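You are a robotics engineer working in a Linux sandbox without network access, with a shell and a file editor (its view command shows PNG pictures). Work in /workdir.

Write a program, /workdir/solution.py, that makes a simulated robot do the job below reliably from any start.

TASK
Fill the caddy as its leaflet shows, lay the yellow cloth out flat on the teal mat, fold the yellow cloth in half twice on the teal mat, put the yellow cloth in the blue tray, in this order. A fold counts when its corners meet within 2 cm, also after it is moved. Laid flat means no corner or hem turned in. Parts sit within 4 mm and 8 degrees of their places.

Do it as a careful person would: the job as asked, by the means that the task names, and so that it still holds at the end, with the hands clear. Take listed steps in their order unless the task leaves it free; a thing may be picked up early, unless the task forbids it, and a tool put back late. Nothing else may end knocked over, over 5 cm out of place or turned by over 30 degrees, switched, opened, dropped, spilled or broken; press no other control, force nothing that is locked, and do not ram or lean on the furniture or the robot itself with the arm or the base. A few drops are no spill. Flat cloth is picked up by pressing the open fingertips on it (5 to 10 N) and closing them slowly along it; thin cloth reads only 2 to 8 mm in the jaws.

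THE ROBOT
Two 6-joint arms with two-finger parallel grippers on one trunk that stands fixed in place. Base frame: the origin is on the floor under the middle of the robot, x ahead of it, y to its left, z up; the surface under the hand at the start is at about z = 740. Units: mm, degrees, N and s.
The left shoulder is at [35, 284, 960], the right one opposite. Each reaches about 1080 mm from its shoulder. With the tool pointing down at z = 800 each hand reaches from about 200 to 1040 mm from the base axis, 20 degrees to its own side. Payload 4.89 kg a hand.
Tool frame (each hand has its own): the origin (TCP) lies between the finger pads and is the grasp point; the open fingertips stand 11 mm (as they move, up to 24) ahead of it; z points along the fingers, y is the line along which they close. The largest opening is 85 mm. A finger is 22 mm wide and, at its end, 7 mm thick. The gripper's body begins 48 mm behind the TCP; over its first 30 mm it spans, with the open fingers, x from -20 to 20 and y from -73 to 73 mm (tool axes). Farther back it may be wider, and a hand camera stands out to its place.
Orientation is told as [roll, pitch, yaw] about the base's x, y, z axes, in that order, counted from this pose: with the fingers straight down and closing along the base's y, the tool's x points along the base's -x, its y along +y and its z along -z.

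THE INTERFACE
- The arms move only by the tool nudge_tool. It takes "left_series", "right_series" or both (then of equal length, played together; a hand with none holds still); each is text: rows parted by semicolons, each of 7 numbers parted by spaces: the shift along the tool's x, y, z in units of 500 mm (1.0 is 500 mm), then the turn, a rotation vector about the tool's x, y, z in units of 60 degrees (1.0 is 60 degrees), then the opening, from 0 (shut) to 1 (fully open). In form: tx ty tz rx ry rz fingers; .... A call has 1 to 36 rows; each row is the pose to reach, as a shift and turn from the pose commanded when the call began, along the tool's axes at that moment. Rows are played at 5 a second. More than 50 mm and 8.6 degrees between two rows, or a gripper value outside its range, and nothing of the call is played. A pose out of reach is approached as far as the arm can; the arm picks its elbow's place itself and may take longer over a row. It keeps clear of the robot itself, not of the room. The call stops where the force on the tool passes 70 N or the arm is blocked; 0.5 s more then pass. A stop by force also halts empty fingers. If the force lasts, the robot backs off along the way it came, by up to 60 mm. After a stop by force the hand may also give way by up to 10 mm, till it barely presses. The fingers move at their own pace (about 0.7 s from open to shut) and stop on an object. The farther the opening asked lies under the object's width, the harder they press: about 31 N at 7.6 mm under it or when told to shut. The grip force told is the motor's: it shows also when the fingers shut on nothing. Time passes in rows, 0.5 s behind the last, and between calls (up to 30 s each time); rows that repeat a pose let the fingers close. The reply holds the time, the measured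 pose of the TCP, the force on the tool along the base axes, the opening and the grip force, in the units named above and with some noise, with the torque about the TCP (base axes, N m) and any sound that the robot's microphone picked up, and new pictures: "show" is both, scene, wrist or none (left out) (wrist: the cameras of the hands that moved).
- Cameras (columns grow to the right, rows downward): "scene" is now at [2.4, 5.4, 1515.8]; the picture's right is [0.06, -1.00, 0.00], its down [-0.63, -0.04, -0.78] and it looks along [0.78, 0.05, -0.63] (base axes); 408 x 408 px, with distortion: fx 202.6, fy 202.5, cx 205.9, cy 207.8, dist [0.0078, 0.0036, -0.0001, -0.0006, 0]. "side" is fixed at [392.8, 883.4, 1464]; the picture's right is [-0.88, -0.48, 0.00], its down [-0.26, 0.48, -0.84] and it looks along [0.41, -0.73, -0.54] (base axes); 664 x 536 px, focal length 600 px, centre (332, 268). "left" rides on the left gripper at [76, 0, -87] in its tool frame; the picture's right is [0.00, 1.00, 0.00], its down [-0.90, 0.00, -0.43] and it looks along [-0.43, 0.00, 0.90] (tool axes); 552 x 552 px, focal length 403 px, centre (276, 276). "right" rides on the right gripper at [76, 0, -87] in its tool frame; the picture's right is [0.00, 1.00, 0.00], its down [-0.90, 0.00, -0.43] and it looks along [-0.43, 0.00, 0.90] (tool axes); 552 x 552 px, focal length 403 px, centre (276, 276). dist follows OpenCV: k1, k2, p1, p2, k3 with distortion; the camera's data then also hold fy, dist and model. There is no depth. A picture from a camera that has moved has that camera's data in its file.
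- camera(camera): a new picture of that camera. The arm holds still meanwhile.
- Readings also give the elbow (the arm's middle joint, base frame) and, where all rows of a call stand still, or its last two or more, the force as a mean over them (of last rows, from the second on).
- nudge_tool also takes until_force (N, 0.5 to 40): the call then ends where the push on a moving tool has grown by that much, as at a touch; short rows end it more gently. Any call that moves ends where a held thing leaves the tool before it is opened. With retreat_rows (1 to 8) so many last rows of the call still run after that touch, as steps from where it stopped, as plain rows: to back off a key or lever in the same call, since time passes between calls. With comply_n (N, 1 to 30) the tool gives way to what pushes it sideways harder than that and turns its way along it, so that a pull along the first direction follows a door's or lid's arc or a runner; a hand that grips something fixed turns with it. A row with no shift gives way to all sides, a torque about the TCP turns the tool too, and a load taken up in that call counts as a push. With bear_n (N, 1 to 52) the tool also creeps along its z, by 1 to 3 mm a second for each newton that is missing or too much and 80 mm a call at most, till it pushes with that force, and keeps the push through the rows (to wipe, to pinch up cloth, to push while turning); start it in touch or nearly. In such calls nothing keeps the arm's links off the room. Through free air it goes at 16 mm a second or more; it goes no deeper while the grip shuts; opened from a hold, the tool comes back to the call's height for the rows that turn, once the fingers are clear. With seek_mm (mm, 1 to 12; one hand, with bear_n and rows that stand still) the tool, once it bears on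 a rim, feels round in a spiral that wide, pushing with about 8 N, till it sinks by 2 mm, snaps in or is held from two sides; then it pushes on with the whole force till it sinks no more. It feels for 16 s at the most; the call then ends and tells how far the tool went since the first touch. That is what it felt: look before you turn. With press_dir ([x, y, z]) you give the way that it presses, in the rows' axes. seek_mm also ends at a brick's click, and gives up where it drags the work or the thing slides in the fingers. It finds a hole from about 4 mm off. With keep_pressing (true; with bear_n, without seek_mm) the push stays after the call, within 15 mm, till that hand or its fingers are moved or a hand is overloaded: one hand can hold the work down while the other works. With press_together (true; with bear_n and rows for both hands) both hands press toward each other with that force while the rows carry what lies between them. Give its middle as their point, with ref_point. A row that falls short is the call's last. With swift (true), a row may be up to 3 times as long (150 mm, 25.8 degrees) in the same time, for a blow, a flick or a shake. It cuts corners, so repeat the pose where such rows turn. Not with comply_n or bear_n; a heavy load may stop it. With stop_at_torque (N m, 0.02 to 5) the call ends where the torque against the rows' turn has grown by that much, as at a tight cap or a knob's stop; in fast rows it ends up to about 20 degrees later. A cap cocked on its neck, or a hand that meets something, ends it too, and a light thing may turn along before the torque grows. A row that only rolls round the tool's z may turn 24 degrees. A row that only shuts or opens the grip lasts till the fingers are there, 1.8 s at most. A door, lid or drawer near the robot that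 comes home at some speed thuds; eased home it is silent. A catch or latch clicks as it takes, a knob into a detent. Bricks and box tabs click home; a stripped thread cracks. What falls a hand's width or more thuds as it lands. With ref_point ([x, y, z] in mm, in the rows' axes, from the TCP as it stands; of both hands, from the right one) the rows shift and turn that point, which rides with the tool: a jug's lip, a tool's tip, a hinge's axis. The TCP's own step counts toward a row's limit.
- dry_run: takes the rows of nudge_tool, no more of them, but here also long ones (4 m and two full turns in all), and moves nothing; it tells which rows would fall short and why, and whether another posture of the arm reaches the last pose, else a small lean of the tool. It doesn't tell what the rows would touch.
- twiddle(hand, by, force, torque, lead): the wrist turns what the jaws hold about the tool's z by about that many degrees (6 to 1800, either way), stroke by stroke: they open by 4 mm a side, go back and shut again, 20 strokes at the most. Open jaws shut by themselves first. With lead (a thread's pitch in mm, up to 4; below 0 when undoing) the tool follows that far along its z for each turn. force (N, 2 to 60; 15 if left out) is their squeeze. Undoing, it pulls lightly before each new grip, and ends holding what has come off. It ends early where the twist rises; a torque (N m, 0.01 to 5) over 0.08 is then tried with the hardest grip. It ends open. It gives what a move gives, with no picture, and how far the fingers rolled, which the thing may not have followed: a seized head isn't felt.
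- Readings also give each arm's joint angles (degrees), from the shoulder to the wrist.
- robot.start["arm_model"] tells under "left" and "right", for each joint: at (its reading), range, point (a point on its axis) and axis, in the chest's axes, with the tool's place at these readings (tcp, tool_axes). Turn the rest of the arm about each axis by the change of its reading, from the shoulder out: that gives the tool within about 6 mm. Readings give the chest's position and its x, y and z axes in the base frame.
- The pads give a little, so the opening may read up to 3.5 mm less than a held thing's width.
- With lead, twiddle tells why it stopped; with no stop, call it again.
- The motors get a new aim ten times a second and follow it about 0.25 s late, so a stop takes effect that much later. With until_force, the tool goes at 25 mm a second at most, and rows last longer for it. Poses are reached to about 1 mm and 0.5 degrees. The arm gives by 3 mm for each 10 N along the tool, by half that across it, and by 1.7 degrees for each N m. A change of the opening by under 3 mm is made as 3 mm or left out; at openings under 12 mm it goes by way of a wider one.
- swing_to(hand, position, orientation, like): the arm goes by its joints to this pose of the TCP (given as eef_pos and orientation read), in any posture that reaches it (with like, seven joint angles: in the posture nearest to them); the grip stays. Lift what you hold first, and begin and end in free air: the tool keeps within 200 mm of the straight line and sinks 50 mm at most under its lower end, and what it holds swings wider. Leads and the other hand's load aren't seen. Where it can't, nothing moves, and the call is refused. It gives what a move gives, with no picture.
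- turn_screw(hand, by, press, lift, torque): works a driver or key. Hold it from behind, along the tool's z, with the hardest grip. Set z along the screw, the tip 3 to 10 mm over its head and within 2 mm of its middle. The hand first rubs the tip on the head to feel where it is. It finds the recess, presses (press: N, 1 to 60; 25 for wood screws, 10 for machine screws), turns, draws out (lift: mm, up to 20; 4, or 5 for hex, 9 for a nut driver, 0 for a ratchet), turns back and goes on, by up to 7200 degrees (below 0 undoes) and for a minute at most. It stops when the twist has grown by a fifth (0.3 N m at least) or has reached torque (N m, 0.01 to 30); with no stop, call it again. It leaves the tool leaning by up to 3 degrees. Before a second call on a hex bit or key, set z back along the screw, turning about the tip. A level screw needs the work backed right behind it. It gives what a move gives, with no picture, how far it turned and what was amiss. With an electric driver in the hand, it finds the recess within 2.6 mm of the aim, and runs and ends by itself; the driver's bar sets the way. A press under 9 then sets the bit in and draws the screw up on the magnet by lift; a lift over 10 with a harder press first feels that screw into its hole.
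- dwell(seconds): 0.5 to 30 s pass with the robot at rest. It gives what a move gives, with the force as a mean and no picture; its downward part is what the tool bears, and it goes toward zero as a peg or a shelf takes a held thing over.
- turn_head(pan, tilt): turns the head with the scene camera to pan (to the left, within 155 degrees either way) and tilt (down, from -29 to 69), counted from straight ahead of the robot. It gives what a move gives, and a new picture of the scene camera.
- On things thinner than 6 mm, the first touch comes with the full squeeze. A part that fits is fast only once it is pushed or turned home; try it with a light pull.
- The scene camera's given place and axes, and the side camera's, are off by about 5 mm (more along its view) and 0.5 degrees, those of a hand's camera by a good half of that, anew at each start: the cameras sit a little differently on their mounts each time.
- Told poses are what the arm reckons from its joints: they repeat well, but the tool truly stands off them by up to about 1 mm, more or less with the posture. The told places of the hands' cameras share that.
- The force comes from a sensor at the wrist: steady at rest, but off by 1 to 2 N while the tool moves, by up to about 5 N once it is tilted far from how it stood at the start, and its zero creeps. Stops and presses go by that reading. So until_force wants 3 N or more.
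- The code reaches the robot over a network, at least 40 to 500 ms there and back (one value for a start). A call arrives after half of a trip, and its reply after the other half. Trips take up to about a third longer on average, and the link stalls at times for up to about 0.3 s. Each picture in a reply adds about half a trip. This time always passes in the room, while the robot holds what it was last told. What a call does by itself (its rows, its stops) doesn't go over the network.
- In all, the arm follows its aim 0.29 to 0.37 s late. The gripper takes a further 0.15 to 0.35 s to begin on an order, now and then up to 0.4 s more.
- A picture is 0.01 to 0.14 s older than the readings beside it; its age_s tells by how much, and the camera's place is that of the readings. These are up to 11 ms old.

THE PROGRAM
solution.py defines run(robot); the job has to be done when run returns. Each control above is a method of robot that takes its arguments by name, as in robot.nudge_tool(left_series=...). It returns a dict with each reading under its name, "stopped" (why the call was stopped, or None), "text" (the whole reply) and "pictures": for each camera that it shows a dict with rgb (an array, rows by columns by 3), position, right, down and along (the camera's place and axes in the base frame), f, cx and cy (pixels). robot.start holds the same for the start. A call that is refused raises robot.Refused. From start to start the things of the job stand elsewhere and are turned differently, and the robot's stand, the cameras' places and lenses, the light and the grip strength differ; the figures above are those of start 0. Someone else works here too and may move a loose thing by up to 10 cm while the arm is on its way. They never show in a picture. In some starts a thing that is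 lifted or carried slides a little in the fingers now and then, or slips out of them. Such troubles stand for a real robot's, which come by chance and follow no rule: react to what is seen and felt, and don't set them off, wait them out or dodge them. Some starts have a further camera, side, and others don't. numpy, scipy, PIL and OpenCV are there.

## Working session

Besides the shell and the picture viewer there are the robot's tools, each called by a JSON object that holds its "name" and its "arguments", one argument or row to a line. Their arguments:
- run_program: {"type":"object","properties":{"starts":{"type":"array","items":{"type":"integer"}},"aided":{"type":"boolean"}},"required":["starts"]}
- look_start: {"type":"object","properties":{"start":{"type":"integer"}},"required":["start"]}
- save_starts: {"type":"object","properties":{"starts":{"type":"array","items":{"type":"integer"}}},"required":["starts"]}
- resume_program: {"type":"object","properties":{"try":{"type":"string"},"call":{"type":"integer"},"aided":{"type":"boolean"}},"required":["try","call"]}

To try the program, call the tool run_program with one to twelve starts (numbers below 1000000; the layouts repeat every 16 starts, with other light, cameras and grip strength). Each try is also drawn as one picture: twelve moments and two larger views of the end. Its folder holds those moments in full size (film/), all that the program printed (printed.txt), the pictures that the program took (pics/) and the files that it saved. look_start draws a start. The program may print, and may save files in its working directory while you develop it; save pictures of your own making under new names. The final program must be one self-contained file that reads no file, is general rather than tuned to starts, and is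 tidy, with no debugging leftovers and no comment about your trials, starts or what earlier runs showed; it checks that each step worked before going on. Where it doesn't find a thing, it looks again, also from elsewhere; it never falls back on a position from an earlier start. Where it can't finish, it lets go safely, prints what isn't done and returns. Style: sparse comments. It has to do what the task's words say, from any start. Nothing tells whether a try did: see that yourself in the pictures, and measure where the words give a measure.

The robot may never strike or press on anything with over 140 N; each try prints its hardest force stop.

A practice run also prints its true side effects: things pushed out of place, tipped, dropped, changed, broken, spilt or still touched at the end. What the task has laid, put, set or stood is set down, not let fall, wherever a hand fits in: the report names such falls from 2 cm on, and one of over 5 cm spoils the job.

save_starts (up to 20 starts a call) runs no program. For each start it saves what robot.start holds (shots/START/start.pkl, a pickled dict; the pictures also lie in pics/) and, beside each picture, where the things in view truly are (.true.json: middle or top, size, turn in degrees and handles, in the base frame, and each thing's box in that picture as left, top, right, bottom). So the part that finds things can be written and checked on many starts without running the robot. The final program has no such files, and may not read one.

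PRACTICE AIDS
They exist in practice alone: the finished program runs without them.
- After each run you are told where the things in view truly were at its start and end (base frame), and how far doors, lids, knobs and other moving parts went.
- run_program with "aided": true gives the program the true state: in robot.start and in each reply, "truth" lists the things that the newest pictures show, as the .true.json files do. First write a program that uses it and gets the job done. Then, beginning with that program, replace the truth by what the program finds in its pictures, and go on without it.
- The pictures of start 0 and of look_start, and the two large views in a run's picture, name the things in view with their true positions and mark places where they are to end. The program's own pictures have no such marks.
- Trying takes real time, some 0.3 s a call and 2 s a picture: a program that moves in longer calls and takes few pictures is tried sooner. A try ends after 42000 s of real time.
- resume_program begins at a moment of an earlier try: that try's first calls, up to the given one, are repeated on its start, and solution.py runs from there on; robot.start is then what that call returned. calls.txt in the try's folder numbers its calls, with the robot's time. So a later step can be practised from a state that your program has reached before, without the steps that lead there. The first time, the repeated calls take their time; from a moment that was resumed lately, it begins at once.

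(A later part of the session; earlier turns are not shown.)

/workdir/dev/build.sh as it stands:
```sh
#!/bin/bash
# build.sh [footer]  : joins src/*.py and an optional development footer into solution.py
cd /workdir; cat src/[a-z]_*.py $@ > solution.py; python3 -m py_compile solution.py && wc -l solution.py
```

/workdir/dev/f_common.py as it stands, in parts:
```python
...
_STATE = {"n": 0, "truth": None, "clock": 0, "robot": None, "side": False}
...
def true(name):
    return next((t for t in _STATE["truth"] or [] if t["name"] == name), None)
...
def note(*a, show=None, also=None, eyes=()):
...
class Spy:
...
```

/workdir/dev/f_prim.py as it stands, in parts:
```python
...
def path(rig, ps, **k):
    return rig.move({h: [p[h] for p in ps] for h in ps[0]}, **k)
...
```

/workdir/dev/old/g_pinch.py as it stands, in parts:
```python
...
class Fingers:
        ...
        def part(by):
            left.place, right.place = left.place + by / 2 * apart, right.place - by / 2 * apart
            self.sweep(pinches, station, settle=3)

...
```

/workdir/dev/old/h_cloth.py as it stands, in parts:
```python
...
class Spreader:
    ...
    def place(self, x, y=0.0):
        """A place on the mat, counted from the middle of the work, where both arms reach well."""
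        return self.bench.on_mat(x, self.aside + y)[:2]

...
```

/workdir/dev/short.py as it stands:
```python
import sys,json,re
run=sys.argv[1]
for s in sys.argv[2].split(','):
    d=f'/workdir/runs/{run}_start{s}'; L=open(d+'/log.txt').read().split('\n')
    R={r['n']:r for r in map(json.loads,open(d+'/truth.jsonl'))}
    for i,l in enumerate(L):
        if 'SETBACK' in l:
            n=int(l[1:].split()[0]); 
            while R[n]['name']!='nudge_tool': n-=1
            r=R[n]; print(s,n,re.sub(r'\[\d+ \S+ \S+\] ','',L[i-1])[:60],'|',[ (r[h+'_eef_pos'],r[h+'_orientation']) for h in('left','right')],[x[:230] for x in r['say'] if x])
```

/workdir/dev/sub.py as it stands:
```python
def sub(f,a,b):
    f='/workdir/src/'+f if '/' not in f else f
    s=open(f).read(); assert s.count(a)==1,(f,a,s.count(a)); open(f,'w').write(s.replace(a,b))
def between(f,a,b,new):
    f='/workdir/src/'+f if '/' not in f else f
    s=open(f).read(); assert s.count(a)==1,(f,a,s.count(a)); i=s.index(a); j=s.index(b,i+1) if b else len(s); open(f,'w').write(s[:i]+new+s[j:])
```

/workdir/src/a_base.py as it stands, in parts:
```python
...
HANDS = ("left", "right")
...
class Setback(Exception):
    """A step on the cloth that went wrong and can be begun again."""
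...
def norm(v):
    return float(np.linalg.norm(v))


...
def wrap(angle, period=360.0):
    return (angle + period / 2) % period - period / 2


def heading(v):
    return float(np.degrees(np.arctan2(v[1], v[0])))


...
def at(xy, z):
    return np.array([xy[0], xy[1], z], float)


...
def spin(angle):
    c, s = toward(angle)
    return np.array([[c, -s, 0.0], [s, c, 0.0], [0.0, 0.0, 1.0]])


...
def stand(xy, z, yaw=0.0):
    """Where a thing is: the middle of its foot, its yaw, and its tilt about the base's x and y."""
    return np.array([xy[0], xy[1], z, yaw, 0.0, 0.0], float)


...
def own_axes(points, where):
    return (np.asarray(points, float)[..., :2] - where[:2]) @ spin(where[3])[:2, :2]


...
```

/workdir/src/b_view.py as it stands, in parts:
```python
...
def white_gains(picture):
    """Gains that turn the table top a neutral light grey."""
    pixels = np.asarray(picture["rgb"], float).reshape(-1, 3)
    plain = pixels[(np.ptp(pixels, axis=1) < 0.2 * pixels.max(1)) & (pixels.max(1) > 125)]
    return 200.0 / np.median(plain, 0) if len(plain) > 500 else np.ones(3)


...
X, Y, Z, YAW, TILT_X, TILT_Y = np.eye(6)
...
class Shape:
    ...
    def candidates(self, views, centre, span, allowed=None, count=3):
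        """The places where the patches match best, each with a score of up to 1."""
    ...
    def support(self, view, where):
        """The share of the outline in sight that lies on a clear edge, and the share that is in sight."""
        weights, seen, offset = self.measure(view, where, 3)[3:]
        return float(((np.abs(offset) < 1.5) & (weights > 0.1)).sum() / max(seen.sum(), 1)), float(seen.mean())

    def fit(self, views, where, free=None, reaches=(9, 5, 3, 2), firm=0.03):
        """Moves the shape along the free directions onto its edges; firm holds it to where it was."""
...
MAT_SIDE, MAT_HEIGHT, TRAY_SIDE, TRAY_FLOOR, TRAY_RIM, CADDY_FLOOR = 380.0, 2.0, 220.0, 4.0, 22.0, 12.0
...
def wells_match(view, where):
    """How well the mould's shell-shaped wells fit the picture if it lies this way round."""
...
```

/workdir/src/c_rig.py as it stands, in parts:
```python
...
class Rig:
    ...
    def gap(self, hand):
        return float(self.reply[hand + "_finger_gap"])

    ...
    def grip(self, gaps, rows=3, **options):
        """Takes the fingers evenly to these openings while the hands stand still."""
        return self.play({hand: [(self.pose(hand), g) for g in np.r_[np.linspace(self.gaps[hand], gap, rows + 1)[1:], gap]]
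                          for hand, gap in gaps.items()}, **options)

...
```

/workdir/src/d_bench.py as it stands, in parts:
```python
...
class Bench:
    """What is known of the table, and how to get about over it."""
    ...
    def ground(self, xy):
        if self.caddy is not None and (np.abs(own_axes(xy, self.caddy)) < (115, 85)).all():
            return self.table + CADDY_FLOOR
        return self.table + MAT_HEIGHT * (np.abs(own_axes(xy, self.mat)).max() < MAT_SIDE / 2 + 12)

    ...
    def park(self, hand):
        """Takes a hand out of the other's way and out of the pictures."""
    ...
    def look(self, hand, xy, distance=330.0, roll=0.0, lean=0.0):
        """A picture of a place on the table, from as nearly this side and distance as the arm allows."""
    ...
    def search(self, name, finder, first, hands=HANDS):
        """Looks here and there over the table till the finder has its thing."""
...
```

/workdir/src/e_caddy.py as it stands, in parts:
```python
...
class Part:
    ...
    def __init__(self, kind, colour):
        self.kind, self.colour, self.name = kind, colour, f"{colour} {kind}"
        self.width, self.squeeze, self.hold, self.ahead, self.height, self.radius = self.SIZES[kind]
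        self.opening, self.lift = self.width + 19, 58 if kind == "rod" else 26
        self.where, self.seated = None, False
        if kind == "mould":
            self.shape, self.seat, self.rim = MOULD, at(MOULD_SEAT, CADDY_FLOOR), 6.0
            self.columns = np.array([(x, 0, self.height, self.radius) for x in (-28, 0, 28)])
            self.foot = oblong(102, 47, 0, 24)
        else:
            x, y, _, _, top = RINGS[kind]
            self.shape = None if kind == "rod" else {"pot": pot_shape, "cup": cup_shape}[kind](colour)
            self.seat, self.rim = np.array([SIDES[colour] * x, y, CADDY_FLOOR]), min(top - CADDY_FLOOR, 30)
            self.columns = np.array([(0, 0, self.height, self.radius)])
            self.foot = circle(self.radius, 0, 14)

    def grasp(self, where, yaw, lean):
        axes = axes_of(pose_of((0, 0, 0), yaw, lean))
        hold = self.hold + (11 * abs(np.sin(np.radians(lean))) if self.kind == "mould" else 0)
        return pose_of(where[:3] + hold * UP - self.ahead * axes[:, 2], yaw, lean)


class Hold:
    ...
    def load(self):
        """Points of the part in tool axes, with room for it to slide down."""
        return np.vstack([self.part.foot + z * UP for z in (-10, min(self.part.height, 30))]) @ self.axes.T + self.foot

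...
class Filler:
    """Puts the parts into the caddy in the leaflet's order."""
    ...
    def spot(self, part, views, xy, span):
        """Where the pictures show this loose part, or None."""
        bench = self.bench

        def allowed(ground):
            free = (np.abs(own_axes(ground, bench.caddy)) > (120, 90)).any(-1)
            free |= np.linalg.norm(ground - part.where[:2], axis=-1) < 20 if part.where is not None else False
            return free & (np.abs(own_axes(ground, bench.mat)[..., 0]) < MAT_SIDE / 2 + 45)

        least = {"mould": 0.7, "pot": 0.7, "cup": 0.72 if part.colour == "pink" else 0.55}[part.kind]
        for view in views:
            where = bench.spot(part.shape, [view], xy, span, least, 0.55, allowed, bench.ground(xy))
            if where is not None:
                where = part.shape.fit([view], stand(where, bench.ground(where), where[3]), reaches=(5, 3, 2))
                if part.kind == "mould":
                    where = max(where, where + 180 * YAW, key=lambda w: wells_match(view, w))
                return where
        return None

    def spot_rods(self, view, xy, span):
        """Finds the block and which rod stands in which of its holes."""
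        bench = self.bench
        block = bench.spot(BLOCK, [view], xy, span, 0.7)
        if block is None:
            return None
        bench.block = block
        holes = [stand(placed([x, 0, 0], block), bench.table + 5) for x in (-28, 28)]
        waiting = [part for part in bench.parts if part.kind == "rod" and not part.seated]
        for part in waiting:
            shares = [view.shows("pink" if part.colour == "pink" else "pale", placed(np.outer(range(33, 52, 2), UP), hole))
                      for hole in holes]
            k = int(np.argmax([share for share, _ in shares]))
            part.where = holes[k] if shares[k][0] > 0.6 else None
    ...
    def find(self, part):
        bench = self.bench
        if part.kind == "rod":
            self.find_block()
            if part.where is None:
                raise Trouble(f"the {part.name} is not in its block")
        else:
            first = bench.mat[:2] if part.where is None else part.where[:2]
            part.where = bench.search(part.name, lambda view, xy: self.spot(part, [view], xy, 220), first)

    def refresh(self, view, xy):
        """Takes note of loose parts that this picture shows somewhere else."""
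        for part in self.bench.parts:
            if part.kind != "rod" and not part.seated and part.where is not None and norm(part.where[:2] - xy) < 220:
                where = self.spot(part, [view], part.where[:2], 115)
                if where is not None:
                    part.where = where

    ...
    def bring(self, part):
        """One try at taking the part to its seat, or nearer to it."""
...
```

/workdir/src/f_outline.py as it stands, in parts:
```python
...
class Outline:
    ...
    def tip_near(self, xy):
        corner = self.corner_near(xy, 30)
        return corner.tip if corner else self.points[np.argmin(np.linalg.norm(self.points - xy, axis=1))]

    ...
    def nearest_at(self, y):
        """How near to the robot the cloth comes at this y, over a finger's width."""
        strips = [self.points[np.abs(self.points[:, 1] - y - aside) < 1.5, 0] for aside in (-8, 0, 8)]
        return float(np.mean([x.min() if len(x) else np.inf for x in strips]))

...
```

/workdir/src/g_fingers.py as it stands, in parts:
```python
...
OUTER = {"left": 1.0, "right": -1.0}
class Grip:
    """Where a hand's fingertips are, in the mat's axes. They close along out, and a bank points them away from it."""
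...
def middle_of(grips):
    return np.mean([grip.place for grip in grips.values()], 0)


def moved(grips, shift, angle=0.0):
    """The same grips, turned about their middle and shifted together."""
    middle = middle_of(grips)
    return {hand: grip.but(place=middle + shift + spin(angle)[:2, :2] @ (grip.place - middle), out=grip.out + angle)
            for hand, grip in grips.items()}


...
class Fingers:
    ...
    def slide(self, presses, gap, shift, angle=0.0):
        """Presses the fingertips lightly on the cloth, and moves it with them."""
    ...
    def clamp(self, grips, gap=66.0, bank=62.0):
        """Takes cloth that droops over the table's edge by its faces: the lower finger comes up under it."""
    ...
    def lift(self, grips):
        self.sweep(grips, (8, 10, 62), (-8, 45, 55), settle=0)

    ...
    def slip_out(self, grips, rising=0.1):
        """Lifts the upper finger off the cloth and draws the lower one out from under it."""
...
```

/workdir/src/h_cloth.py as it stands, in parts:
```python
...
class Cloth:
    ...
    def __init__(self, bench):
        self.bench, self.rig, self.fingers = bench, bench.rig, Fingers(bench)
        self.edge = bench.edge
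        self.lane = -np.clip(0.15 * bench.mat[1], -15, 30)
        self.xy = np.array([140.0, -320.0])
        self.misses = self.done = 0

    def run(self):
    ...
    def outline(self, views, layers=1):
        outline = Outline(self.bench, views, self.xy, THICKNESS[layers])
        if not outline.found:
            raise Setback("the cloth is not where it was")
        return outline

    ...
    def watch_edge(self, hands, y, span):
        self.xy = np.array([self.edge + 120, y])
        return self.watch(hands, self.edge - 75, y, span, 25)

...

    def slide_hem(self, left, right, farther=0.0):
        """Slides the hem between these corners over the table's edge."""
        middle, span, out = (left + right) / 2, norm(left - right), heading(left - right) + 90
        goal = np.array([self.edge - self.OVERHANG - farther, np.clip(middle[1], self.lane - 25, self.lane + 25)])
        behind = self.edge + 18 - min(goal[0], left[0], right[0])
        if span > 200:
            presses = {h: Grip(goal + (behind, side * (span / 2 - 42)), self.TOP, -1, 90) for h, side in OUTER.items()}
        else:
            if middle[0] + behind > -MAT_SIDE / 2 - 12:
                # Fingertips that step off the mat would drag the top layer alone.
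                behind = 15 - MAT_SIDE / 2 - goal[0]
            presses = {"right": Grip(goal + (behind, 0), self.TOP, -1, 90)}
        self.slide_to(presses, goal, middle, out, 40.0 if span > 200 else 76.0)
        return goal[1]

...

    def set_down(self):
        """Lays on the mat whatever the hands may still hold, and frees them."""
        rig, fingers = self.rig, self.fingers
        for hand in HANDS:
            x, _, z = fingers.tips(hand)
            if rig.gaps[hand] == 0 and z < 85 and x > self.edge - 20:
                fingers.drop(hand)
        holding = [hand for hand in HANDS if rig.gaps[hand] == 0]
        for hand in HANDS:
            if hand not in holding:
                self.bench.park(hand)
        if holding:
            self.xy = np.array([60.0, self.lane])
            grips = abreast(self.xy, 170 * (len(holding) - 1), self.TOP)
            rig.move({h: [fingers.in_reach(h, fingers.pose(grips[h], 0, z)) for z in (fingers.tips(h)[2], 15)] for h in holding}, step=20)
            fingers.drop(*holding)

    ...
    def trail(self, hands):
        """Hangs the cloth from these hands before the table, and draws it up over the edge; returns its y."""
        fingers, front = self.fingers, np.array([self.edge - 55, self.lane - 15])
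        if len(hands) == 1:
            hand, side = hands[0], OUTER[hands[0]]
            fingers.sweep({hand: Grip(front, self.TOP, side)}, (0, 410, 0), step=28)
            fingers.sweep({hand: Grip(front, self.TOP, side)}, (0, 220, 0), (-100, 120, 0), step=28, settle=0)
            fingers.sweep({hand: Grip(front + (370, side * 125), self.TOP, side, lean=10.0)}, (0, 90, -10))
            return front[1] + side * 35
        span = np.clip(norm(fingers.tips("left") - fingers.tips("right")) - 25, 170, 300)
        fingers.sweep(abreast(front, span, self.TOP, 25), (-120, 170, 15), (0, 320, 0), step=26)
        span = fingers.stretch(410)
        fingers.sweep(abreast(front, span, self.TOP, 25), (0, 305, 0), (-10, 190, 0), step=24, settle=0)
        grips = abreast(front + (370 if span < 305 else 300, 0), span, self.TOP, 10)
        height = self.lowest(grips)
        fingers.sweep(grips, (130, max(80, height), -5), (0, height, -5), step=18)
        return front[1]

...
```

```bash
cd /workdir && grep -h -B3 -A1 LOST runs/0{34,35}_start*/log.txt | cut -c1-130; grep -h "hold " runs/04[12]_start*/log.txt | awk '{print}' | python3 -c "
import sys,re,numpy as np
A=[[float(v) for v in re.search(r'hold (\S+) \[(.*?)\]',l).group(2).split()] for l in sys.stdin]
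A=np.array(A); print(len(A),(np.abs(A[:,2])>3).sum(), np.sort(A[:,2])[:12])"; grep -h "slipped" runs/0{39,41,42}_start*/log.txt | wc -l; sed -n 1,14p runs/042_start22/log.txt | cut -c1-200
```

```text
[36 83s 78r] carried 45.6 26.4 | 
[36 83s 78r] hold 0.76 [-1.3 -0.2 1.7 -0.2 -0.5 -0.4] | 
[38 86s 82r] down [-0.3 0.8 10 ] [-0.7 0.4 1.6] | 
[38 86s 82r] LOST [689.9 -209.2 752.6 -0.1 -0.3 0.2] | 
[41 95s 88r] bring purple mould left True 0 180 323 [691.1 -210.4 742.7 -0.2] | 
--
[94 202s 223r] seen [0.1 0.6 0 0 ] | 
[97 210s 230r] gripped 49.5 2.3 stopped in row 4 (left hand): the held thing left the tool; the commanded pose is now the measured
[98 212s 233r] lifted 48.3 0.1 None | 
[98 212s 233r] LOST [783.3 277.5 768.1 0 -0 -0.1] | 
[100 214s 236r] bring pink cup left True 9 0 404 [783.1 277.7 741.9 0 ] | 
--
[80 160s 205r] seen [-0.2 0.5 0 0 ] | 
[83 167s 212r] gripped 49.6 2.5 None | 
[84 169s 215r] lifted 45.9 1.9 stopped in row 4 (left hand): the held thing left the tool; the commanded pose is now the measured 
[85 175s 221r] LOST [940.7 336.4 788.4 -28 -0.3 0.1] | 
[105 213s 267r] bring white cup left True 0 330 332 [702.3 -108.2 742.8 0 ] | 
[107 216s 271r] seen [-1.1 -0.1 0 0 ] | 
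[110 223s 278r] gripped 49.3 2.2 None | 
[111 225s 282r] lifted 57.7 0.1 stopped in row 4 (left hand): the held thing left the tool; the commanded pose is now the measured
[111 225s 282r] LOST [700.9 -108.4 768 -30 0 -0 ] | 
[113 227s 286r] bring white cup left True 0 330 332 [703.3 -106.3 742.8 0 ] | 
--
[41 85s 97r] seen [-0.7 1.5 0 -0.2] | 
[44 92s 104r] gripped 41.3 0.1 None | 
[45 94s 106r] lifted 41.3 0.2 None | 
[45 94s 106r] LOST [876 89 768 -161.8 -0 0 ] | 
[47 96s 109r] bring purple mould left True 0 380 348 [879.2 171.6 741.6 200.5] | 
163 5 [-10.7  -9.   -5.6  -5.5  -3.9  -2.1  -2.1  -1.2  -0.4   0.    0.    0. ]
10
[24 64s 55r] {'left': [0.2, 0.1, -0.1, 0.4, 0.4, 3.2], 'right': [-0.1, -0.1, -0.1, -1.8, -2.2, -5.9]} [818.5 200.4 740.6 0.2 0 0 ] [905.8 601.9 740.6 263.5 0 0 ] [728.8 -135.2 740.6 0.2 0 0 ] -240.5 |
[31 79s 69r] bring purple mould left True 9 460 444 [873.2 245.2 742.6 280.1] | 
[33 82s 72r] seen [0.6 -1.3 0 0.4] | 
[36 91s 79r] gripped 46.5 15.6 None | 
[37 92s 82r] lifted 46.5 15.5 None | 
[38 97s 90r] stopped stopped in row 18 (left hand): the held thing left the tool; the commanded pose is now the measured one | 
[38 97s 90r] LOST [859.5 607.2 785.8 -96.3 -0.3 0.3] | 
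[66 153s 141r] Traceback (most recent call last):
 File "solution.py", line 1873, in run
 filler.run(bench.survey())
 ~~~~~~~~~~^^^^^^^^^^^^^^^^
 File "solution.py", line 1971, in _filled
 _fill(self, views); save_state(b); note("FILLED")
 ~~~~~^^^^^^^^^^^^^
```

```bash
cd /workdir && PYTHONPATH=dev python3 - <<'E'
from sub import *
sub('e_caddy.py','''        least = {"mould": 0.7, "pot": 0.7, "cup": 0.72 if part.colour == "pink" else 0.55}[part.kind]
        for view in views:
            where = bench.spot(part.shape, [view], xy, span, least, 0.55, allowed, bench.ground(xy))
            if where is not None:
                where = part.shape.fit([view], stand(where, bench.ground(where), where[3]), reaches=(5, 3, 2))
                if part.kind == "mould":
                    where = max(where, where + 180 * YAW, key=lambda w: wells_match(view, w))
                return where
        return None
''','''        for view in views:
            where = bench.spot(part.shape, [view], xy, span, part.likeness, 0.55, allowed, bench.ground(xy))
            if where is not None:
                return part.way_round(view, part.shape.fit([view], stand(where, bench.ground(where), where[3]), reaches=(5, 3, 2)))
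        return None

    def spot_on_caddy(self, part):
        """Where a part has come down on the caddy, perhaps aslant on a ring, or None."""
        bench, shape = self.bench, part.shape
        bench.park("right")
        views = [bench.look("left", part.where[:2], 270, roll) for roll in (0, -100)]
        best = (0.6, None)
        for rise in (CADDY_FLOOR, 18, 24):
            for where, score in shape.candidates(views, at(part.where, bench.table + rise), 110, count=2):
                if score > part.likeness:
                    where = shape.fit(views, where, shape.free + [Z, TILT_X, TILT_Y], (12, 7, 4, 2), firm=0.3)
                    best = max(best, (min(shape.support(view, where)[0] for view in views), where), key=lambda pair: pair[0])
        note("astray", best)
        if best[1] is None or best[1][2] < bench.table + CADDY_FLOOR / 2:
            return None
        return part.way_round(views[0], best[1])
''')
sub('e_caddy.py','''            first = bench.mat[:2] if part.where is None else part.where[:2]
            part.where = bench.search(part.name, lambda view, xy: self.spot(part, [view], xy, 220), first)
''','''            first = bench.mat[:2] if part.where is None else part.where[:2]
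            where = self.spot_on_caddy(part) if (np.abs(own_axes(first, bench.caddy)) < (170, 140)).all() and part.where is not None else None
            if where is None:
                where = bench.search(part.name, lambda view, xy: self.spot(part, [view], xy, 220), first)
            part.where = where
''')
sub('e_caddy.py','''                where = self.spot(part, [view], part.where[:2], 115)
                if where is not None:
''','''                if part.where[2] > self.bench.ground(part.where) + 3:
                    where = part.shape.fit([view], part.where, reaches=(7, 4, 2))
                    where = where if part.shape.support(view, where)[0] > 0.55 else None
                else:
                    where = self.spot(part, [view], part.where[:2], 115)
                if where is not None:
''')
sub('e_caddy.py','''        self.where, self.seated = None, False
''','''        self.likeness = 0.55 if self.name == "white cup" else 0.7
        self.where, self.seated = None, False
''')
sub('e_caddy.py','''    def grasp(self, where, yaw, lean):''','''    def way_round(self, view, where):
        return max(where, where + 180 * YAW, key=lambda w: wells_match(view, w)) if self.kind == "mould" else where

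    def grasp(self, where, yaw, lean):''')
sub('e_caddy.py','0.55 if self.name == "white cup" else 0.7','{"white cup": 0.55, "pink cup": 0.72}.get(self.name, 0.7)')
E
cat > dev/f_z.py <<'E'
def run(robot):
    try:
        import sys; sys.path.insert(0, "/workdir/dev")
        from util import pic
        robot.start.setdefault("pictures", {})
        s = _pk.load(open("/workdir/runs/041_start6/state.pkl", "rb"))
        spy = Spy(robot); spy.start = {**robot.start, **s["start"], "pictures": {}}
        b = Bench(spy); _STATE.update(aided=True)
        b.rig.gains = {h: white_gains(pic(f"/workdir/runs/042_start22/pics/000_{h}.png")) for h in HANDS}
        b.rig.mounts = {'left': np.array([0.2, 0.1, -0.1, 0.4, 0.4, 3.2]), 'right': np.array([-0.1, -0.1, -0.1, -1.8, -2.2, -5.9])}
        b.table = 740.6; b.mat = stand((818.5, 200.4), 740.6, 0.2); b.caddy = stand((905.8, 601.9), 740.6, 263.5); b.tray = stand((728.8, -135.2), 740.6, .2); b.edge = -240.5
        _STATE["mat"] = b.mat
        f = Filler(b); m = b.parts[0]
        m.where = stand((859.5, 607.2), b.ground((859.5, 607.2)))
        f.find(m); note("found", m.where, true("three-well mould"))
        for _ in range(3):
            if not m.seated: f.bring(m)
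        note("seated", m.seated, true("three-well mould"))
    except Exception:
        note(_tb.format_exc())
    print(_re.sub(r" \d+s \d+r", "", open("log.txt").read()))
E
dev/build.sh dev/f_common.py dev/f_z.py
```

```text
2026 solution.py
```

{"name": "resume_program", "arguments": {
  "try": "042_start22",
  "call": 38,
  "aided": true
}}

```text
start 22: the program ran to its end; ended at 134 s after 17 calls; force stops 0; side effects: none; picture: runs/046_start22/film.png
truly, at the start (base frame, mm): pouring caddy middle [906.0, 602.0, 762.0], turned -97.0 degrees; three-well mould middle [874.0, 244.0, 750.0], turned -80.0 degrees; pink silicone cup middle [783.0, 276.0, 773.0], turned 179.0 degrees; pink mica pot middle [906.0, 110.0, 762.0], turned -49.0 degrees; pink stirring rod middle [685.0, 500.0, 800.0], turned -28.0 degrees; white silicone cup middle [688.0, 347.0, 773.0], turned -108.0 degrees; white mica pot middle [723.0, 63.0, 762.0], turned -12.0 degrees; white stirring rod middle [712.0, 550.0, 800.0], turned -28.0 degrees; yellow cloth middle [959.0, -151.0, 762.0], its own corners [[894.0, -136.0, 741.0], [931.0, -242.0, 756.0], [1002.0, -158.0, 767.0], [1000.0, -22.0, 741.0]], 25% lying open; teal mat top [820.0, 200.0, 742.0], turned -90.0 degrees; pour tray top [730.0, -135.0, 744.0], turned -90.0 degrees; rod block middle [698.0, 525.0, 757.0], turned -118.0 degrees; blue tray middle [730.0, -135.0, 751.0], turned -90.0 degrees
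truly, at the end (base frame, mm): pouring caddy middle [906.0, 602.0, 762.0], turned -97.0 degrees; three-well mould middle [860.0, 608.0, 760.0], turned -97.0 degrees; pink silicone cup middle [783.0, 276.0, 773.0], turned 179.0 degrees; pink mica pot middle [906.0, 110.0, 762.0], turned -49.0 degrees; pink stirring rod middle [685.0, 500.0, 800.0], turned -28.0 degrees; white silicone cup middle [688.0, 347.0, 773.0], turned -108.0 degrees; white mica pot middle [723.0, 63.0, 762.0], turned -12.0 degrees; white stirring rod middle [712.0, 550.0, 800.0], turned -28.0 degrees; yellow cloth middle [959.0, -151.0, 762.0], its own corners [[894.0, -136.0, 741.0], [931.0, -242.0, 756.0], [1002.0, -158.0, 767.0], [1000.0, -22.0, 741.0]], 25% lying open; teal mat top [820.0, 200.0, 742.0], turned -90.0 degrees; pour tray top [730.0, -135.0, 744.0], turned -90.0 degrees; rod block middle [698.0, 525.0, 757.0], turned -118.0 degrees; caddy leaflet middle [1128.0, 419.0, 873.0], turned -92.0 degrees; blue tray middle [730.0, -135.0, 751.0], turned -90.0 degrees
[4] astray (0.94, [861.9, 538.3, 760.8, 87 , 0.3, 1.3]) | 
[4] found [861.9 538.3 760.8 267 0.3 1.3] {'name': 'three-well mould', 'centre': [862.0, 538.0, 769.0], 'size': [102.0, 47.0, 16.0], 'yaw': -93.0, 'tilt': 0, 'foot_top_z': [761.0, 777.0]} | 
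[4] bring purple mould left True 0 447 444 [861.9 538.3 760.8 267 ] | 
[6] seen [-0.6 -0.1 0 0.1] | 
[9] gripped 45.9 16.1 None | 
[10] lifted 45.9 15.9 None | 
[12] carried 45.9 15.6 | 
[12] hold 0.82 [0.6 -0.8 1.4 -0.1 0.2 -0.9] | 
[12] caddy [0.1 0.3 0 0.1] [0.7 0.5] | 
[14] down [-0.2 -0 0.8] [0.3 1.1 1.9] | 
[17] confirm 0.93 [-0 0 0 -0.1] | 
[17] seated True {'name': 'three-well mould', 'centre': [860.0, 608.0, 760.0], 'size': [102.0, 47.0, 16.0], 'yaw': -97.0, 'tilt': 0, 'foot_top_z': [752.0, 768.0]} |
```

```bash
cd /workdir && grep -n -B6 -A2 "farther than" runs/042_start28/log.txt | cut -c1-240 | head -30; python3 dev/short.py 042 17,18,19,21,23,26,28,29,30,31 2>&1 | cut -c1-200 | head -40
```

```text
200-[445 903s 2517r] @@swept (0, 410, 0) [(2.7, [-296, -46, 414])] | T -345,17,339 -349,-53,286 -318,-67,278 -320,-85,291 o=0.1 d=88,35,22,115,107,43
201-[447 906s 2534r] swept (-100, 120, 0) [(2.7, [-194, -44, 122])] | 
202-[448 911s 2558r] @@swept (0, 90, -10) [(2.7, [74, 79, 96])] | T 7,132,25 -13,28,13 1,8,15 42,-19,8 o=0.17 d=107,24,49,155,125,72
203-[451 916s 2590r] @trailed 0.32 218.20 False | T 7,132,25 -13,28,13 1,8,15 42,-20,8 o=0.17 d=107,24,50,156,125,73
204-[452 918s 2606r] @@swept (-20, 15, 0) [(2.7, [94, 79, 20])] | T 3,133,17 -10,42,11 4,27,21 46,-20,6 o=0.22 d=92,23,64,158,106,83
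205-[458 928s 2624r] @tip 217.0 | T 1,138,21 -10,41,11 3,27,21 45,-21,3 o=0.24 d=98,22,66,165,111,83
206:[459 937s 2630r] @@SETBACK row 2 steps farther than a row can; nothing moved | T 1,138,21 -10,41,11 3,27,21 45,-21,3 o=0.24 d=98,22,66,165,111,83
207-[465 952s 2641r] @find 2 0.22 | T 1,138,21 -10,41,11 3,27,21 45,-21,3 o=0.24 d=98,22,66,165,111,83
208-[467 957s 2646r] @hover [45.5 -15.6] [42.1 27.6] [41 29] [21] 11.23 | T 1,138,21 -10,41,11 3,27,21 45,-21,3 o=0.24 d=98,22,66,165,111,83
17 148 @@pinched [192 -290] 63.52 24 0.0 | T 93,-348,0 128,-466,0 1 | [([539.5, 517.6, 1020.9], [0.3, 0.1, 28.1]), ([1002.8, -185.7, 793.3], [-0.1, -24.3, -26.8])] ['stopped in row 2 (right hand): the
17 441 @TRAY [148.5 148.2] | T -14,-397,5 -14,-398,4 -11,-397,6 -8, | [([540.3, 519.7, 1021.0], [0.1, 0.2, 27.5]), ([729.1, -290.5, 1055.5], [-0.1, 0.1, 89.9])] []
17 734 swept (-8, 45, 55) [(1.6, [-235, -3, 47])] |  | [([711.2, 277.2, 830.7], [-15.2, -9.8, -87.1]), ([564.5, 96.1, 801.3], [-55.1, -0.1, 90.1])] []
18 378 @TRAY [148 148.1] | T -15,-403,7 -15,-404,6 -20,-408,5 -17,- | [([539.3, 420.0, 1019.4], [-0.2, -0.2, 16.6]), ([663.6, -322.1, 1054.1], [0.0, -0.1, -50.2])] []
19 416 @TRAY [148.2 146.5] | T -18,-407,7 -19,-406,5 -16,-405,5 -16 | [([540.6, 569.2, 1018.4], [-0.1, 0.2, 32.7]), ([725.5, -246.0, 1054.2], [-0.1, 0.0, 89.8])] []
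19 431 @@pinched [-60 -288] 151.88 0 0.0 | T -18,-396,7 -19,-396,5  | [([540.6, 569.2, 1018.4], [-0.1, 0.2, 32.7]), ([759.2, -138.4, 797.6], [0.0, -0.4, 61.9])] []
19 732 swept (-8, 45, 55) [(1.7, [-235, 27, 48])] |  | [([540.8, 569.5, 1019.6], [-0.2, 0.1, 32.6]), ([563.6, 176.2, 801.4], [-55.1, 0.2, 90.0])] []
19 979 @TRAY [145.1 169.4] | T 17,-398,5 1,-373,6 -33,-416,5 -14,-4 | [([539.7, 568.7, 1018.7], [-0.2, 0.3, 33.0]), ([748.9, -124.0, 1054.3], [-0.2, -0.1, -50.1])] []
21 405 @TRAY [147.3 147.5] | T -12,-406,6 -14,-405,4 -10,-403,4 -9, | [([538.9, 520.4, 1019.5], [0.0, 0.1, 27.8]), ([734.1, -292.7, 1055.7], [0.3, 0.3, 89.9])] []
21 677 swept (-8, 45, 55) [(2.0, [-236, 40, 44])] |  | [([819.2, 199.5, 862.9], [-15.1, -9.7, -87.0]), ([563.7, 139.8, 799.1], [-54.5, 0.1, 90.4])] []
23 411 @TRAY [149 150.8] | T -19,-398,6 -19,-398,5 -20,-404,6 -14,- | [([541.0, 520.5, 1019.5], [-0.1, 0.1, 27.5]), ([726.4, -292.3, 1053.7], [0.3, -0.1, 89.6])] []
23 427 @@pinched [-61 -273] 149.45 0 0.0 | T -17,-384,5 -18,-384,5  | [([541.0, 520.5, 1019.5], [-0.1, 0.1, 27.5]), ([759.2, -172.5, 796.3], [-0.1, -0.1, 59.3])] []
26 406 @TRAY [146.3 148.6] | T -15,-407,8 -18,-403,5 -14,-403,6 -10 | [([540.7, 419.8, 1021.4], [0.3, 0.0, 16.1]), ([729.5, -393.3, 1054.0], [0.2, -0.1, 90.1])] []
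26 460 @@swept (0, 320, 0) [(1.6, [-295, 89, 328]), (0.3, [-294, -1 | [([523.9, 98.4, 1090.3], [-0.2, -25.0, -89.9]), ([524.9, -128.7, 1091.2], [0.2, -24.7, 89.8])] []
26 734 @tip -34.43 | T 71,111,128 -75,-21,4 -280,154,11 -78,-24,3 o | [([887.8, 116.0, 862.7], [-6.4, -11.6, -88.7]), ([586.7, 158.1, 794.7], [0.1, -22.1, -0.1])] ['right hand out of reach, approached
26 753 @@pinched [56 9] 137.58 8 0.0 | T 96,-34,6 -86,-52,4 -230,17 | [([539.4, 420.1, 1018.7], [-0.1, 0.0, 16.2]), ([872.2, 7.1, 793.5], [0.0, -8.3, 47.9])] []
28 394 @TRAY [146.8 149.1] | T -20,-409,5 -16,-403,5 -14,-408,5 -16 | [([540.8, 620.3, 1019.1], [-0.1, 0.1, 37.6]), ([730.5, -193.5, 1053.8], [0.3, 0.0, 89.8])] []
28 459 @tip 217.0 | T 1,138,21 -10,41,11 3,27,21 45,-21,3 o=0.24 d= | [([540.4, 619.8, 1018.7], [-0.1, -0.2, 37.4]), ([792.1, 265.7, 801.9], [5.2, -26.9, -3.1])] []
29 186 swept ((24.25), (95.16), -15) [(1.3, [100, 95, 100])] |  | [([922.2, 200.2, 862.7], [-2.9, -11.0, -89.8]), ([605.2, 164.4, 854.0], [-2.1, -19.9, 8.4])] ['right hand out of reach, approached as 
29 580 @TRAY [158.7 156.3] | T -1,-403,6 -35,-418,7 -7,-400,5 -2,-3 | [([541.0, 520.5, 1019.4], [0.1, 0.3, 27.5]), ([745.9, -259.1, 1054.5], [-0.2, 0.0, 89.9])] []
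30 381 @TRAY [147.8 147.4] | T -11,-405,5 -13,-406,5 -18,-410,5 -13 | [([540.4, 619.8, 1019.0], [-0.2, 0.4, 37.7]), ([730.9, -194.2, 1054.3], [-0.1, -0.2, 89.7])] []
30 443 swept ((36.75), (91.93), -15) [(1.7, [87, 81, 97])] |  | [([910.0, 285.8, 860.3], [-8.8, -9.8, -88.4]), ([609.3, 190.8, 860.8], [-3.6, -19.4, 12.2])] ['right hand out of reach, approached as fa
30 490 swept (-8, 45, 55) [(0.0, [-235, -97, 47])] |  | [([564.2, 102.7, 801.6], [54.9, 0.1, -90.0]), ([841.3, 24.2, 861.1], [6.7, -13.3, 89.2])] []
30 556 swept ((53.37), (92.88), -15) [(1.7, [71, 80, 98])] |  | [([895.0, 285.1, 861.4], [-11.8, -10.1, -87.8]), ([591.0, 188.8, 896.8], [-8.9, -14.2, 31.9])] ['right hand out of reach, approached as 
30 764 swept (-8, 45, 55) [(1.7, [-236, 63, 48]), (0.0, [-236, -148 | [([563.2, 265.5, 801.6], [55.4, -3.5, -95.1]), ([563.7, 49.1, 801.4], [-55.2, -3.5, 95.5])] []
30 798 swept (-8, 45, 55) [(0.0, [-236, 67, 47]), (1.7, [-235, -144 | [([563.3, 270.1, 801.2], [55.2, -3.8, -95.0]), ([564.2, 53.4, 802.3], [-55.1, -3.6, 94.8])] []
30 832 swept (-8, 45, 55) [(0.0, [-236, 67, 48]), (0.0, [-236, -146 | [([563.1, 269.9, 801.8], [55.6, -3.4, -95.4]), ([563.8, 50.9, 801.3], [-55.0, -3.8, 95.3])] []
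30 875 swept (-8, 45, 55) [(1.7, [-236, 70, 48]), (0.0, [-235, -148 | [([563.6, 272.2, 801.7], [55.2, -3.8, -94.9]), ([564.2, 49.8, 801.3], [-55.3, -3.5, 95.2])] []
31 535 @TRAY [144.4 149.1] | T -15,-407,6 -17,-404,5 -19,-409,5 -22 | [([540.9, 619.8, 1020.2], [0.2, 0.2, 37.4]), ([727.4, -195.4, 1053.6], [0.3, 0.1, 90.1])] []
```

```bash
cd /workdir && awk -F'[][ ]' '$2>=700 && $2<=880' runs/042_start30/log.txt | grep -v "swept\|pressed\|scooped" | sed -E 's/ [0-9]+s [0-9]+r\]/]/' | cut -c1-190; ls runs/042_start30/p_07[5-9]* runs/042_start30/o_07[3-9]*
```

```text
[703] @@slid [-54.4 0 ] 0.0 None [([-221.3, -15.7, 5.1], [2 , -0.1, 5.3])] | T -268,-19,0 -97,164,86 -99,3,3 -13,-156,14 o=0.65 d=265,181,181,290,170,339
[707] @tip -26.85 | T -264,-18,-10 -97,164,86 -99,3,3 -14,-157,14 o=0.65 d=265,181,182,287,167,339
[709] @@under [[-243.5, -15.7]] | T -264,-18,-10 -97,164,86 -99,3,3 -14,-157,14 o=0.65 d=265,181,182,287,167,339
[713] @@clamped [1.7] | T -264,-19,10 -97,164,86 -100,2,3 -17,-156,14 o=0.65 d=259,182,179,282,165,338
[718] stretch 197.81 279.39 stopped in row 16 (left hand): the force on the tool changed by as much as was asked; the commanded pose now lies on the row's line, as far along as the tool got 
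[725] @trailed 1.0 47.0 True | T 74,-185,35 101,102,3 -193,102,3 -192,-192,2 o=0.98 d=290,294,294,268,393,415
[732] @hem [-50.6 -48.8] [[-191, 103], [-191, -190]] | T 102,-191,6 101,102,3 -193,102,3 -192,-192,2 o=0.99 d=293,294,294,294,416,415
[736] @@slid [-72.7 0.3] 0.36 None [([-222.1, 60.8, -0.8], [1.8, 0.9, 7.3]), ([-222.4, -148.4, -0.9], [0.9, -0.1, 4.1])] | T 33,-190,6 30,103,3 -265,103,4 -256,-191,-14 o=0.98 d=293,295,295,
[741] @hem [22.9 13 ] [[-266, 106], [-253, -191]] | T 32,-190,6 29,103,3 -259,102,-19 -248,-192,-19 o=0.97 d=293,289,294,281,413,405
[745] @@slid [-5 -1.4] -1.92 None [([-221.8, 64.4, -0.9], [0.5, 0.6, 7.3]), ([-222.5, -148.7, -0.7], [1.8, 0.3, 6.5])] | T 23,-196,6 27,98,3 -265,103,-6 -242,-191,-29 o=0.94 d=294,292,296,26
[750] @hem [20.1 13.7] [[-263, 105], [-252, -190]] | T 23,-197,6 27,97,3 -254,103,-24 -242,-191,-29 o=0.93 d=294,282,294,267,409,395
[752] @@under [[-243.5, 63.4], [-243.5, -147.6]] | T 23,-197,6 27,97,3 -254,103,-24 -242,-191,-29 o=0.93 d=294,282,294,267,409,395
[761] @@clamped [1.7, 0.0] | T 23,-197,6 27,97,3 -266,100,4 -240,-188,-30 o=0.94 d=294,293,291,266,414,392
[764] @@SETBACK the cloth has slipped from the fingers | T 22,-197,6 27,97,3 -251,99,51 -244,-175,-30 o=0.92 d=294,282,286,269,405,385
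[775] @find 2 0.89 | T 22,-197,6 27,97,3 -251,104,-24 -243,-185,-29 o=0.92 d=294,279,289,268,407,392
[779] @@slid [-20.8 0.1] 0.15 None [([-221.6, 63.3, -0.8], [1.4, 0.1, 7.4]), ([-221.6, -140.5, -0.9], [1.9, 0.2, 5.1])] | T 4,-195,6 6,100,3 -249,105,-42 -243,-186,-40 o=0.87 d=295,259,291,2
[784] @hem [26.4 21.7] [[-264, 109], [-259, -186]] | T 3,-195,6 6,100,3 -247,105,-45 -240,-186,-44 o=0.86 d=295,258,291,248,394,380
[786] @@under [[-243.5, 67.3], [-243.5, -144 ]] | T 3,-195,6 6,100,3 -238,105,-44 -237,-186,-44 o=0.86 d=295,249,291,245,388,378
[795] @@clamped [0.0, 1.7] | T 3,-195,6 5,100,3 -250,102,-46 -255,-175,-22 o=0.87 d=295,260,278,260,394,379
[798] @@SETBACK the cloth has slipped from the fingers | T 3,-195,6 5,100,3 -241,91,-47 -239,-176,24 o=0.85 d=295,251,276,243,380,369
[809] @find 2 0.83 | T 3,-194,6 5,100,3 -250,103,-46 -239,-185,-45 o=0.85 d=294,260,288,247,394,378
[813] @@slid [-18 0.3] 0.47 None [([-221.6, 62.7, -0.7], [1.7, 0.8, 6.4]), ([-223 , -143.7, -1.1], [1.9, 0.4, 5.2])] | T -15,-193,6 -14,101,3 -254,105,-56 -245,-186,-54 o=0.81 d=294,247,291,
[818] @hem [24.7 23.6] [[-264, 109], [-260, -188]] | T -18,-193,6 -17,101,3 -240,104,-72 -234,-185,-70 o=0.77 d=294,235,289,229,379,366
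[820] @@under [[-243.5, 67.2], [-243.5, -145.9]] | T -18,-193,6 -17,101,3 -236,104,-72 -229,-185,-70 o=0.76 d=294,232,289,224,377,363
[829] @@clamped [0.0, 0.0] | T -18,-193,6 -17,101,3 -240,104,-72 -235,-185,-70 o=0.77 d=294,235,289,230,379,367
[832] @@SETBACK the cloth has slipped from the fingers | T -18,-193,6 -17,101,3 -240,104,-72 -235,-185,-70 o=0.77 d=294,235,289,230,379,367
[843] @find 2 0.74 | T -18,-193,6 -17,101,3 -240,104,-72 -235,-185,-70 o=0.77 d=294,235,289,230,379,367
[847] @@slid [-22.8 -0.1] -0.14 None [([-221.3, 62.3, -0.6], [2.1, -0.2, 4.4]), ([-222.6, -143.6, -0.9], [1.9, -0.4, 6 ])] | T -41,-194,6 -38,101,3 -250,104,-87 -239,-184,-86 o=0.71 d=295,23
[852] @hem [33.1 31.3] [[-271, 114], [-265, -189]] | T -42,-193,6 -40,100,3 -243,105,-91 -235,-184,-90 o=0.71 d=293,224,289,216,372,357
[856] @@slid [9.2 -0.3] -0.34 None [([-212.7, 72 , -0.6], [-1.4, -0.1, 7.4]), ([-212.2, -147.8, -1.2], [-1.3, 0.6, 7.3])] | T -39,-194,5 -40,100,3 -242,108,-80 -233,-184,-86 o=0.71 d=294,219
[861] @hem [31.3 28.9] [[-269, 112], [-263, -190]] | T -39,-194,6 -39,100,3 -241,103,-90 -234,-186,-87 o=0.71 d=294,222,289,216,372,358
[863] @@under [[-243.5, 69.6], [-243.5, -147.7]] | T -39,-194,6 -39,100,3 -240,103,-90 -230,-186,-86 o=0.7 d=294,221,289,212,371,355
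[872] @@clamped [1.7, 0.0] | T -40,-194,6 -40,100,3 -240,112,-56 -230,-177,-89 o=0.72 d=294,209,291,213,371,348
[875] @@SETBACK the cloth has slipped from the fingers | T -47,-196,6 -39,100,3 -250,122,8 -225,-149,-95 o=0.71 d=296,212,291,210,377,326
runs/042_start30/o_0732.jpg
runs/042_start30/o_0732b.jpg
runs/042_start30/o_0741.jpg
runs/042_start30/o_0741b.jpg
runs/042_start30/o_0750.jpg
runs/042_start30/o_0750b.jpg
runs/042_start30/o_0775.jpg
runs/042_start30/o_0784.jpg
runs/042_start30/o_0784b.jpg
runs/042_start30/p_0752_left.jpg
runs/042_start30/p_0752_right.jpg
runs/042_start30/p_0755_left.jpg
runs/042_start30/p_0755_right.jpg
runs/042_start30/p_0761_left.jpg
runs/042_start30/p_0761_right.jpg
runs/042_start30/p_0764_side.jpg
runs/042_start30/p_0779_side.jpg
runs/042_start30/p_0786_left.jpg
runs/042_start30/p_0786_right.jpg
runs/042_start30/p_0789_left.jpg
runs/042_start30/p_0789_right.jpg
runs/042_start30/p_0795_left.jpg
runs/042_start30/p_0795_right.jpg
runs/042_start30/p_0798_side.jpg
```

```bash
cd /workdir && python3 - <<'E'
import re,glob,numpy as np
n=0;allo=[]
for d in sorted(glob.glob('runs/04[12]_start*')+glob.glob('runs/03[459]_start*')):
    L=[l for l in open(d+'/log.txt').read().split('\n') if re.search('@hem|@slid|clamped|trailed|@find|@see',l)]
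    for i,l in enumerate(L):
        m=re.search(r'@hem \[(.*?)\]',l)
        if not m: continue
        o=np.array([float(v) for v in m[1].split()])
        if '@slid' in L[i-1] and len(o)==2:
            allo.append(o)
            if (o.min()<15 or o.max()>32) and not (d.endswith('042_start30') and int(l[1:5].split()[0])>742):
                T=re.search(r'\| T (\S+ \S+ \S+ \S+)',l)[1].split(); T=sorted(T,key=lambda t:int(t.split(',')[0]))[:2]
                nx=next((x for x in L[i+1:] if 'clamped' in x),'')
                print(d[5:].replace('_start',':'),l.split()[0],o,'slid',re.search(r'slid (\[.*?\] \S+)',L[i-1])[1],T,'->',L[i+1].split()[3],re.search(r'clamped (\[.*?\])',nx)[1] if nx else '')
allo=np.array(allo); print(len(allo),np.percentile(allo[np.isfinite(allo)],[1,5,25,50,75,95,99]))
E
```

```text
041:1 [384 [34.2 29.9] slid [-36.7 86.6] 5.04 ['-272,-64,-39', '-160,5,7'] -> @@slid [1.6, 1.6]
041:3 [271 [13.  20.3] slid [-72.2 -0.4] -0.55 ['-255,-181,-15', '-253,115,-21'] -> @@clamped [1.0, 1.8]
041:4 [249 [21.  14.7] slid [-85.2 2.8] 3.84 ['-258,144,-12', '-253,-149,-28'] -> @@clamped [1.5, 1.5]
042:30 [741 [22.9 13. ] slid [-72.7 0.3] 0.36 ['-259,102,-19', '-248,-192,-19'] -> @@slid [1.7, 0.0]
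042:31 [388 [22.3 13.7] slid [-57.4 -0.1] -0.13 ['-256,-180,-16', '-252,106,-14'] -> @@clamped [1.5, 1.5]
130 [13.7   19.555 22.3   23.7   24.9   27.305 31.3  ]
```

```bash
cd /workdir && PYTHONPATH=dev python3 - <<'E'
from sub import *
between('h_cloth.py','    def slide_hem(self, left, right, farther=0.0):','    def set_down(self):','''    def slide_hem(self, left, right, overhang=None):
        """Slides the hem between these corners over the table's edge; returns its y."""
        middle, span, out = (left + right) / 2, norm(left - right), heading(left - right) + 90
        if overhang is None:
            # How far a drooping hem hangs cannot be seen, so it comes back onto the table first.
            overhang = self.OVERHANG if min(left[0], right[0]) > self.edge - 8 else -25.0
        goal = np.array([self.edge - overhang, np.clip(middle[1], self.lane - 25, self.lane + 25)])
        behind = self.edge + 18 - min(goal[0], left[0], right[0])
        if span > 200:
            presses = {h: Grip(goal + (behind, side * (span / 2 - 42)), self.TOP, -1, 90) for h, side in OUTER.items()}
        else:
            if middle[0] + behind > -MAT_SIDE / 2 - 12:
                # Fingertips that step off the mat would drag the top layer alone.
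                behind = 15 - MAT_SIDE / 2 - goal[0]
            presses = {"right": Grip(goal + (behind, 0), self.TOP, -1, 90)}
        self.slide_to(presses, goal, middle, out, 40.0 if span > 200 else 76.0)
        return goal[1]

    def slide_to(self, presses, goal, middle, out, gap):
        """Slides a hem from middle, facing out, to the goal, facing the robot. The presses are given at their end."""
        angle, end = wrap(180 - out), middle_of(presses)
        start = middle + spin(-angle)[:2, :2] @ (end - goal)
        self.fingers.slide(moved(presses, start - end, -angle), gap, end - start, angle)
        self.shoved = goal[0] < self.edge

    def hem_at_edge(self, hands, y, inset, layers):
        """The grips for the hem near the table's edge, how far it stands over at each, and its ends."""
        views = self.watch_edge(hands, y, 220 * (len(hands) - 1))
        box = self.outline(views.values(), layers).box()
        own = {hand: self.outline([views.get(hand, views["right"])], layers) for hand in HANDS}
        corners = {hand: own[hand].tip_near(xy) for hand, xy in zip(HANDS, box)}
        lean = np.clip((250 + 2 * inset - norm(box[0] - box[1])) / 6, 0, 24) * (len(hands) - 1)
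        grips = {hand: Grip((self.edge - self.STANDOFF, corners[hand][1] - OUTER[hand] * inset), 2.0, OUTER[hand], lean=lean)
                 for hand in hands}
        over = np.array([self.edge - own[hand].nearest_at(grip.place[1]) for hand, grip in grips.items()])
        note("@hem", over, [c.round() for c in corners.values()], show=own["left"], also=own["right"])
        ends = list(corners.values())
        if len(hands) > 1 and np.isfinite(over).all():
            ends = [np.array([self.edge - o, end[1]]) for o, end in zip(over, ends)]
        return grips, over, ends

    def take_hem(self, y, inset, layers):
        """Takes the hem that lies about the table's edge, this far in from its corners; returns the grips."""
        fingers, stacked = self.fingers, layers > 2
        hands, aim = (["right"], self.OVERHANG + 4) if stacked else (HANDS, self.OVERHANG)
        for attempt in range(8):
            grips, over, ends = self.hem_at_edge(hands, y, inset, layers)
            least = aim - (4 if stacked else 16 if self.shoved else 10)
            if least < over.min() and over.max() < aim + 10 + 3 * stacked:
                fingers.clamp(grips)
                gaps = [self.rig.gap(hand) for hand in hands]
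                shallow = stacked and gaps[0] < 2.35 and aim < self.OVERHANG + 10
                if all(map(fingers.holds, hands)) and max(gaps) < 6 and not shallow:
                    fingers.lift(grips)
                    return grips
                fingers.slip_out(grips)
                if max(gaps) >= 6:
                    # A crease that stands on end keeps the jaws from gripping the layers around it.
                    inset += 14 * (attempt + 1) * (-1) ** attempt
                elif stacked:
                    aim = self.OVERHANG + 11
                else:
                    aim, y = self.OVERHANG - 3, self.slide_hem(*ends, -25.0)
            else:
                y = self.slide_hem(*ends, aim if stacked or over.max() < 8 else None)
        raise Setback("the hem cannot be taken")

''')
sub('h_cloth.py','''        self.misses = self.done = 0
''','''        self.misses, self.done, self.shoved = 0, 0, False
''')
sub('h_cloth.py','''        fingers, front = self.fingers, np.array([self.edge - 55, self.lane - 15])
''','''        fingers, front, self.shoved = self.fingers, np.array([self.edge - 55, self.lane - 15]), False
''')
E
sed -n '/def spread/,/raise Trouble("the cloth will/p' src/h_cloth.py
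```

```text
    def spread(self):
        """Returns the outline of the flat cloth."""
        outline, lays = None, 0
        for _ in range(12):
            try:
                outline = outline or self.find()
                if np.abs(outline.points).max() < MAT_SIDE / 2 + 4 and outline.flat(lenience=max(0, lays - 1)):
                    return outline
                y = self.slide_hem(*outline.quad()[:2]) if outline.open_hem() else self.open_out(outline)
                if lays and outline.open_hem():
                    y = self.turn_over(y)
                outline, lays = self.lay_flat(y), lays + 1
            except Setback as setback:
                note("@@SETBACK", setback)
                self.set_down()
                outline = None
        raise Trouble("the cloth will not lie flat")
```

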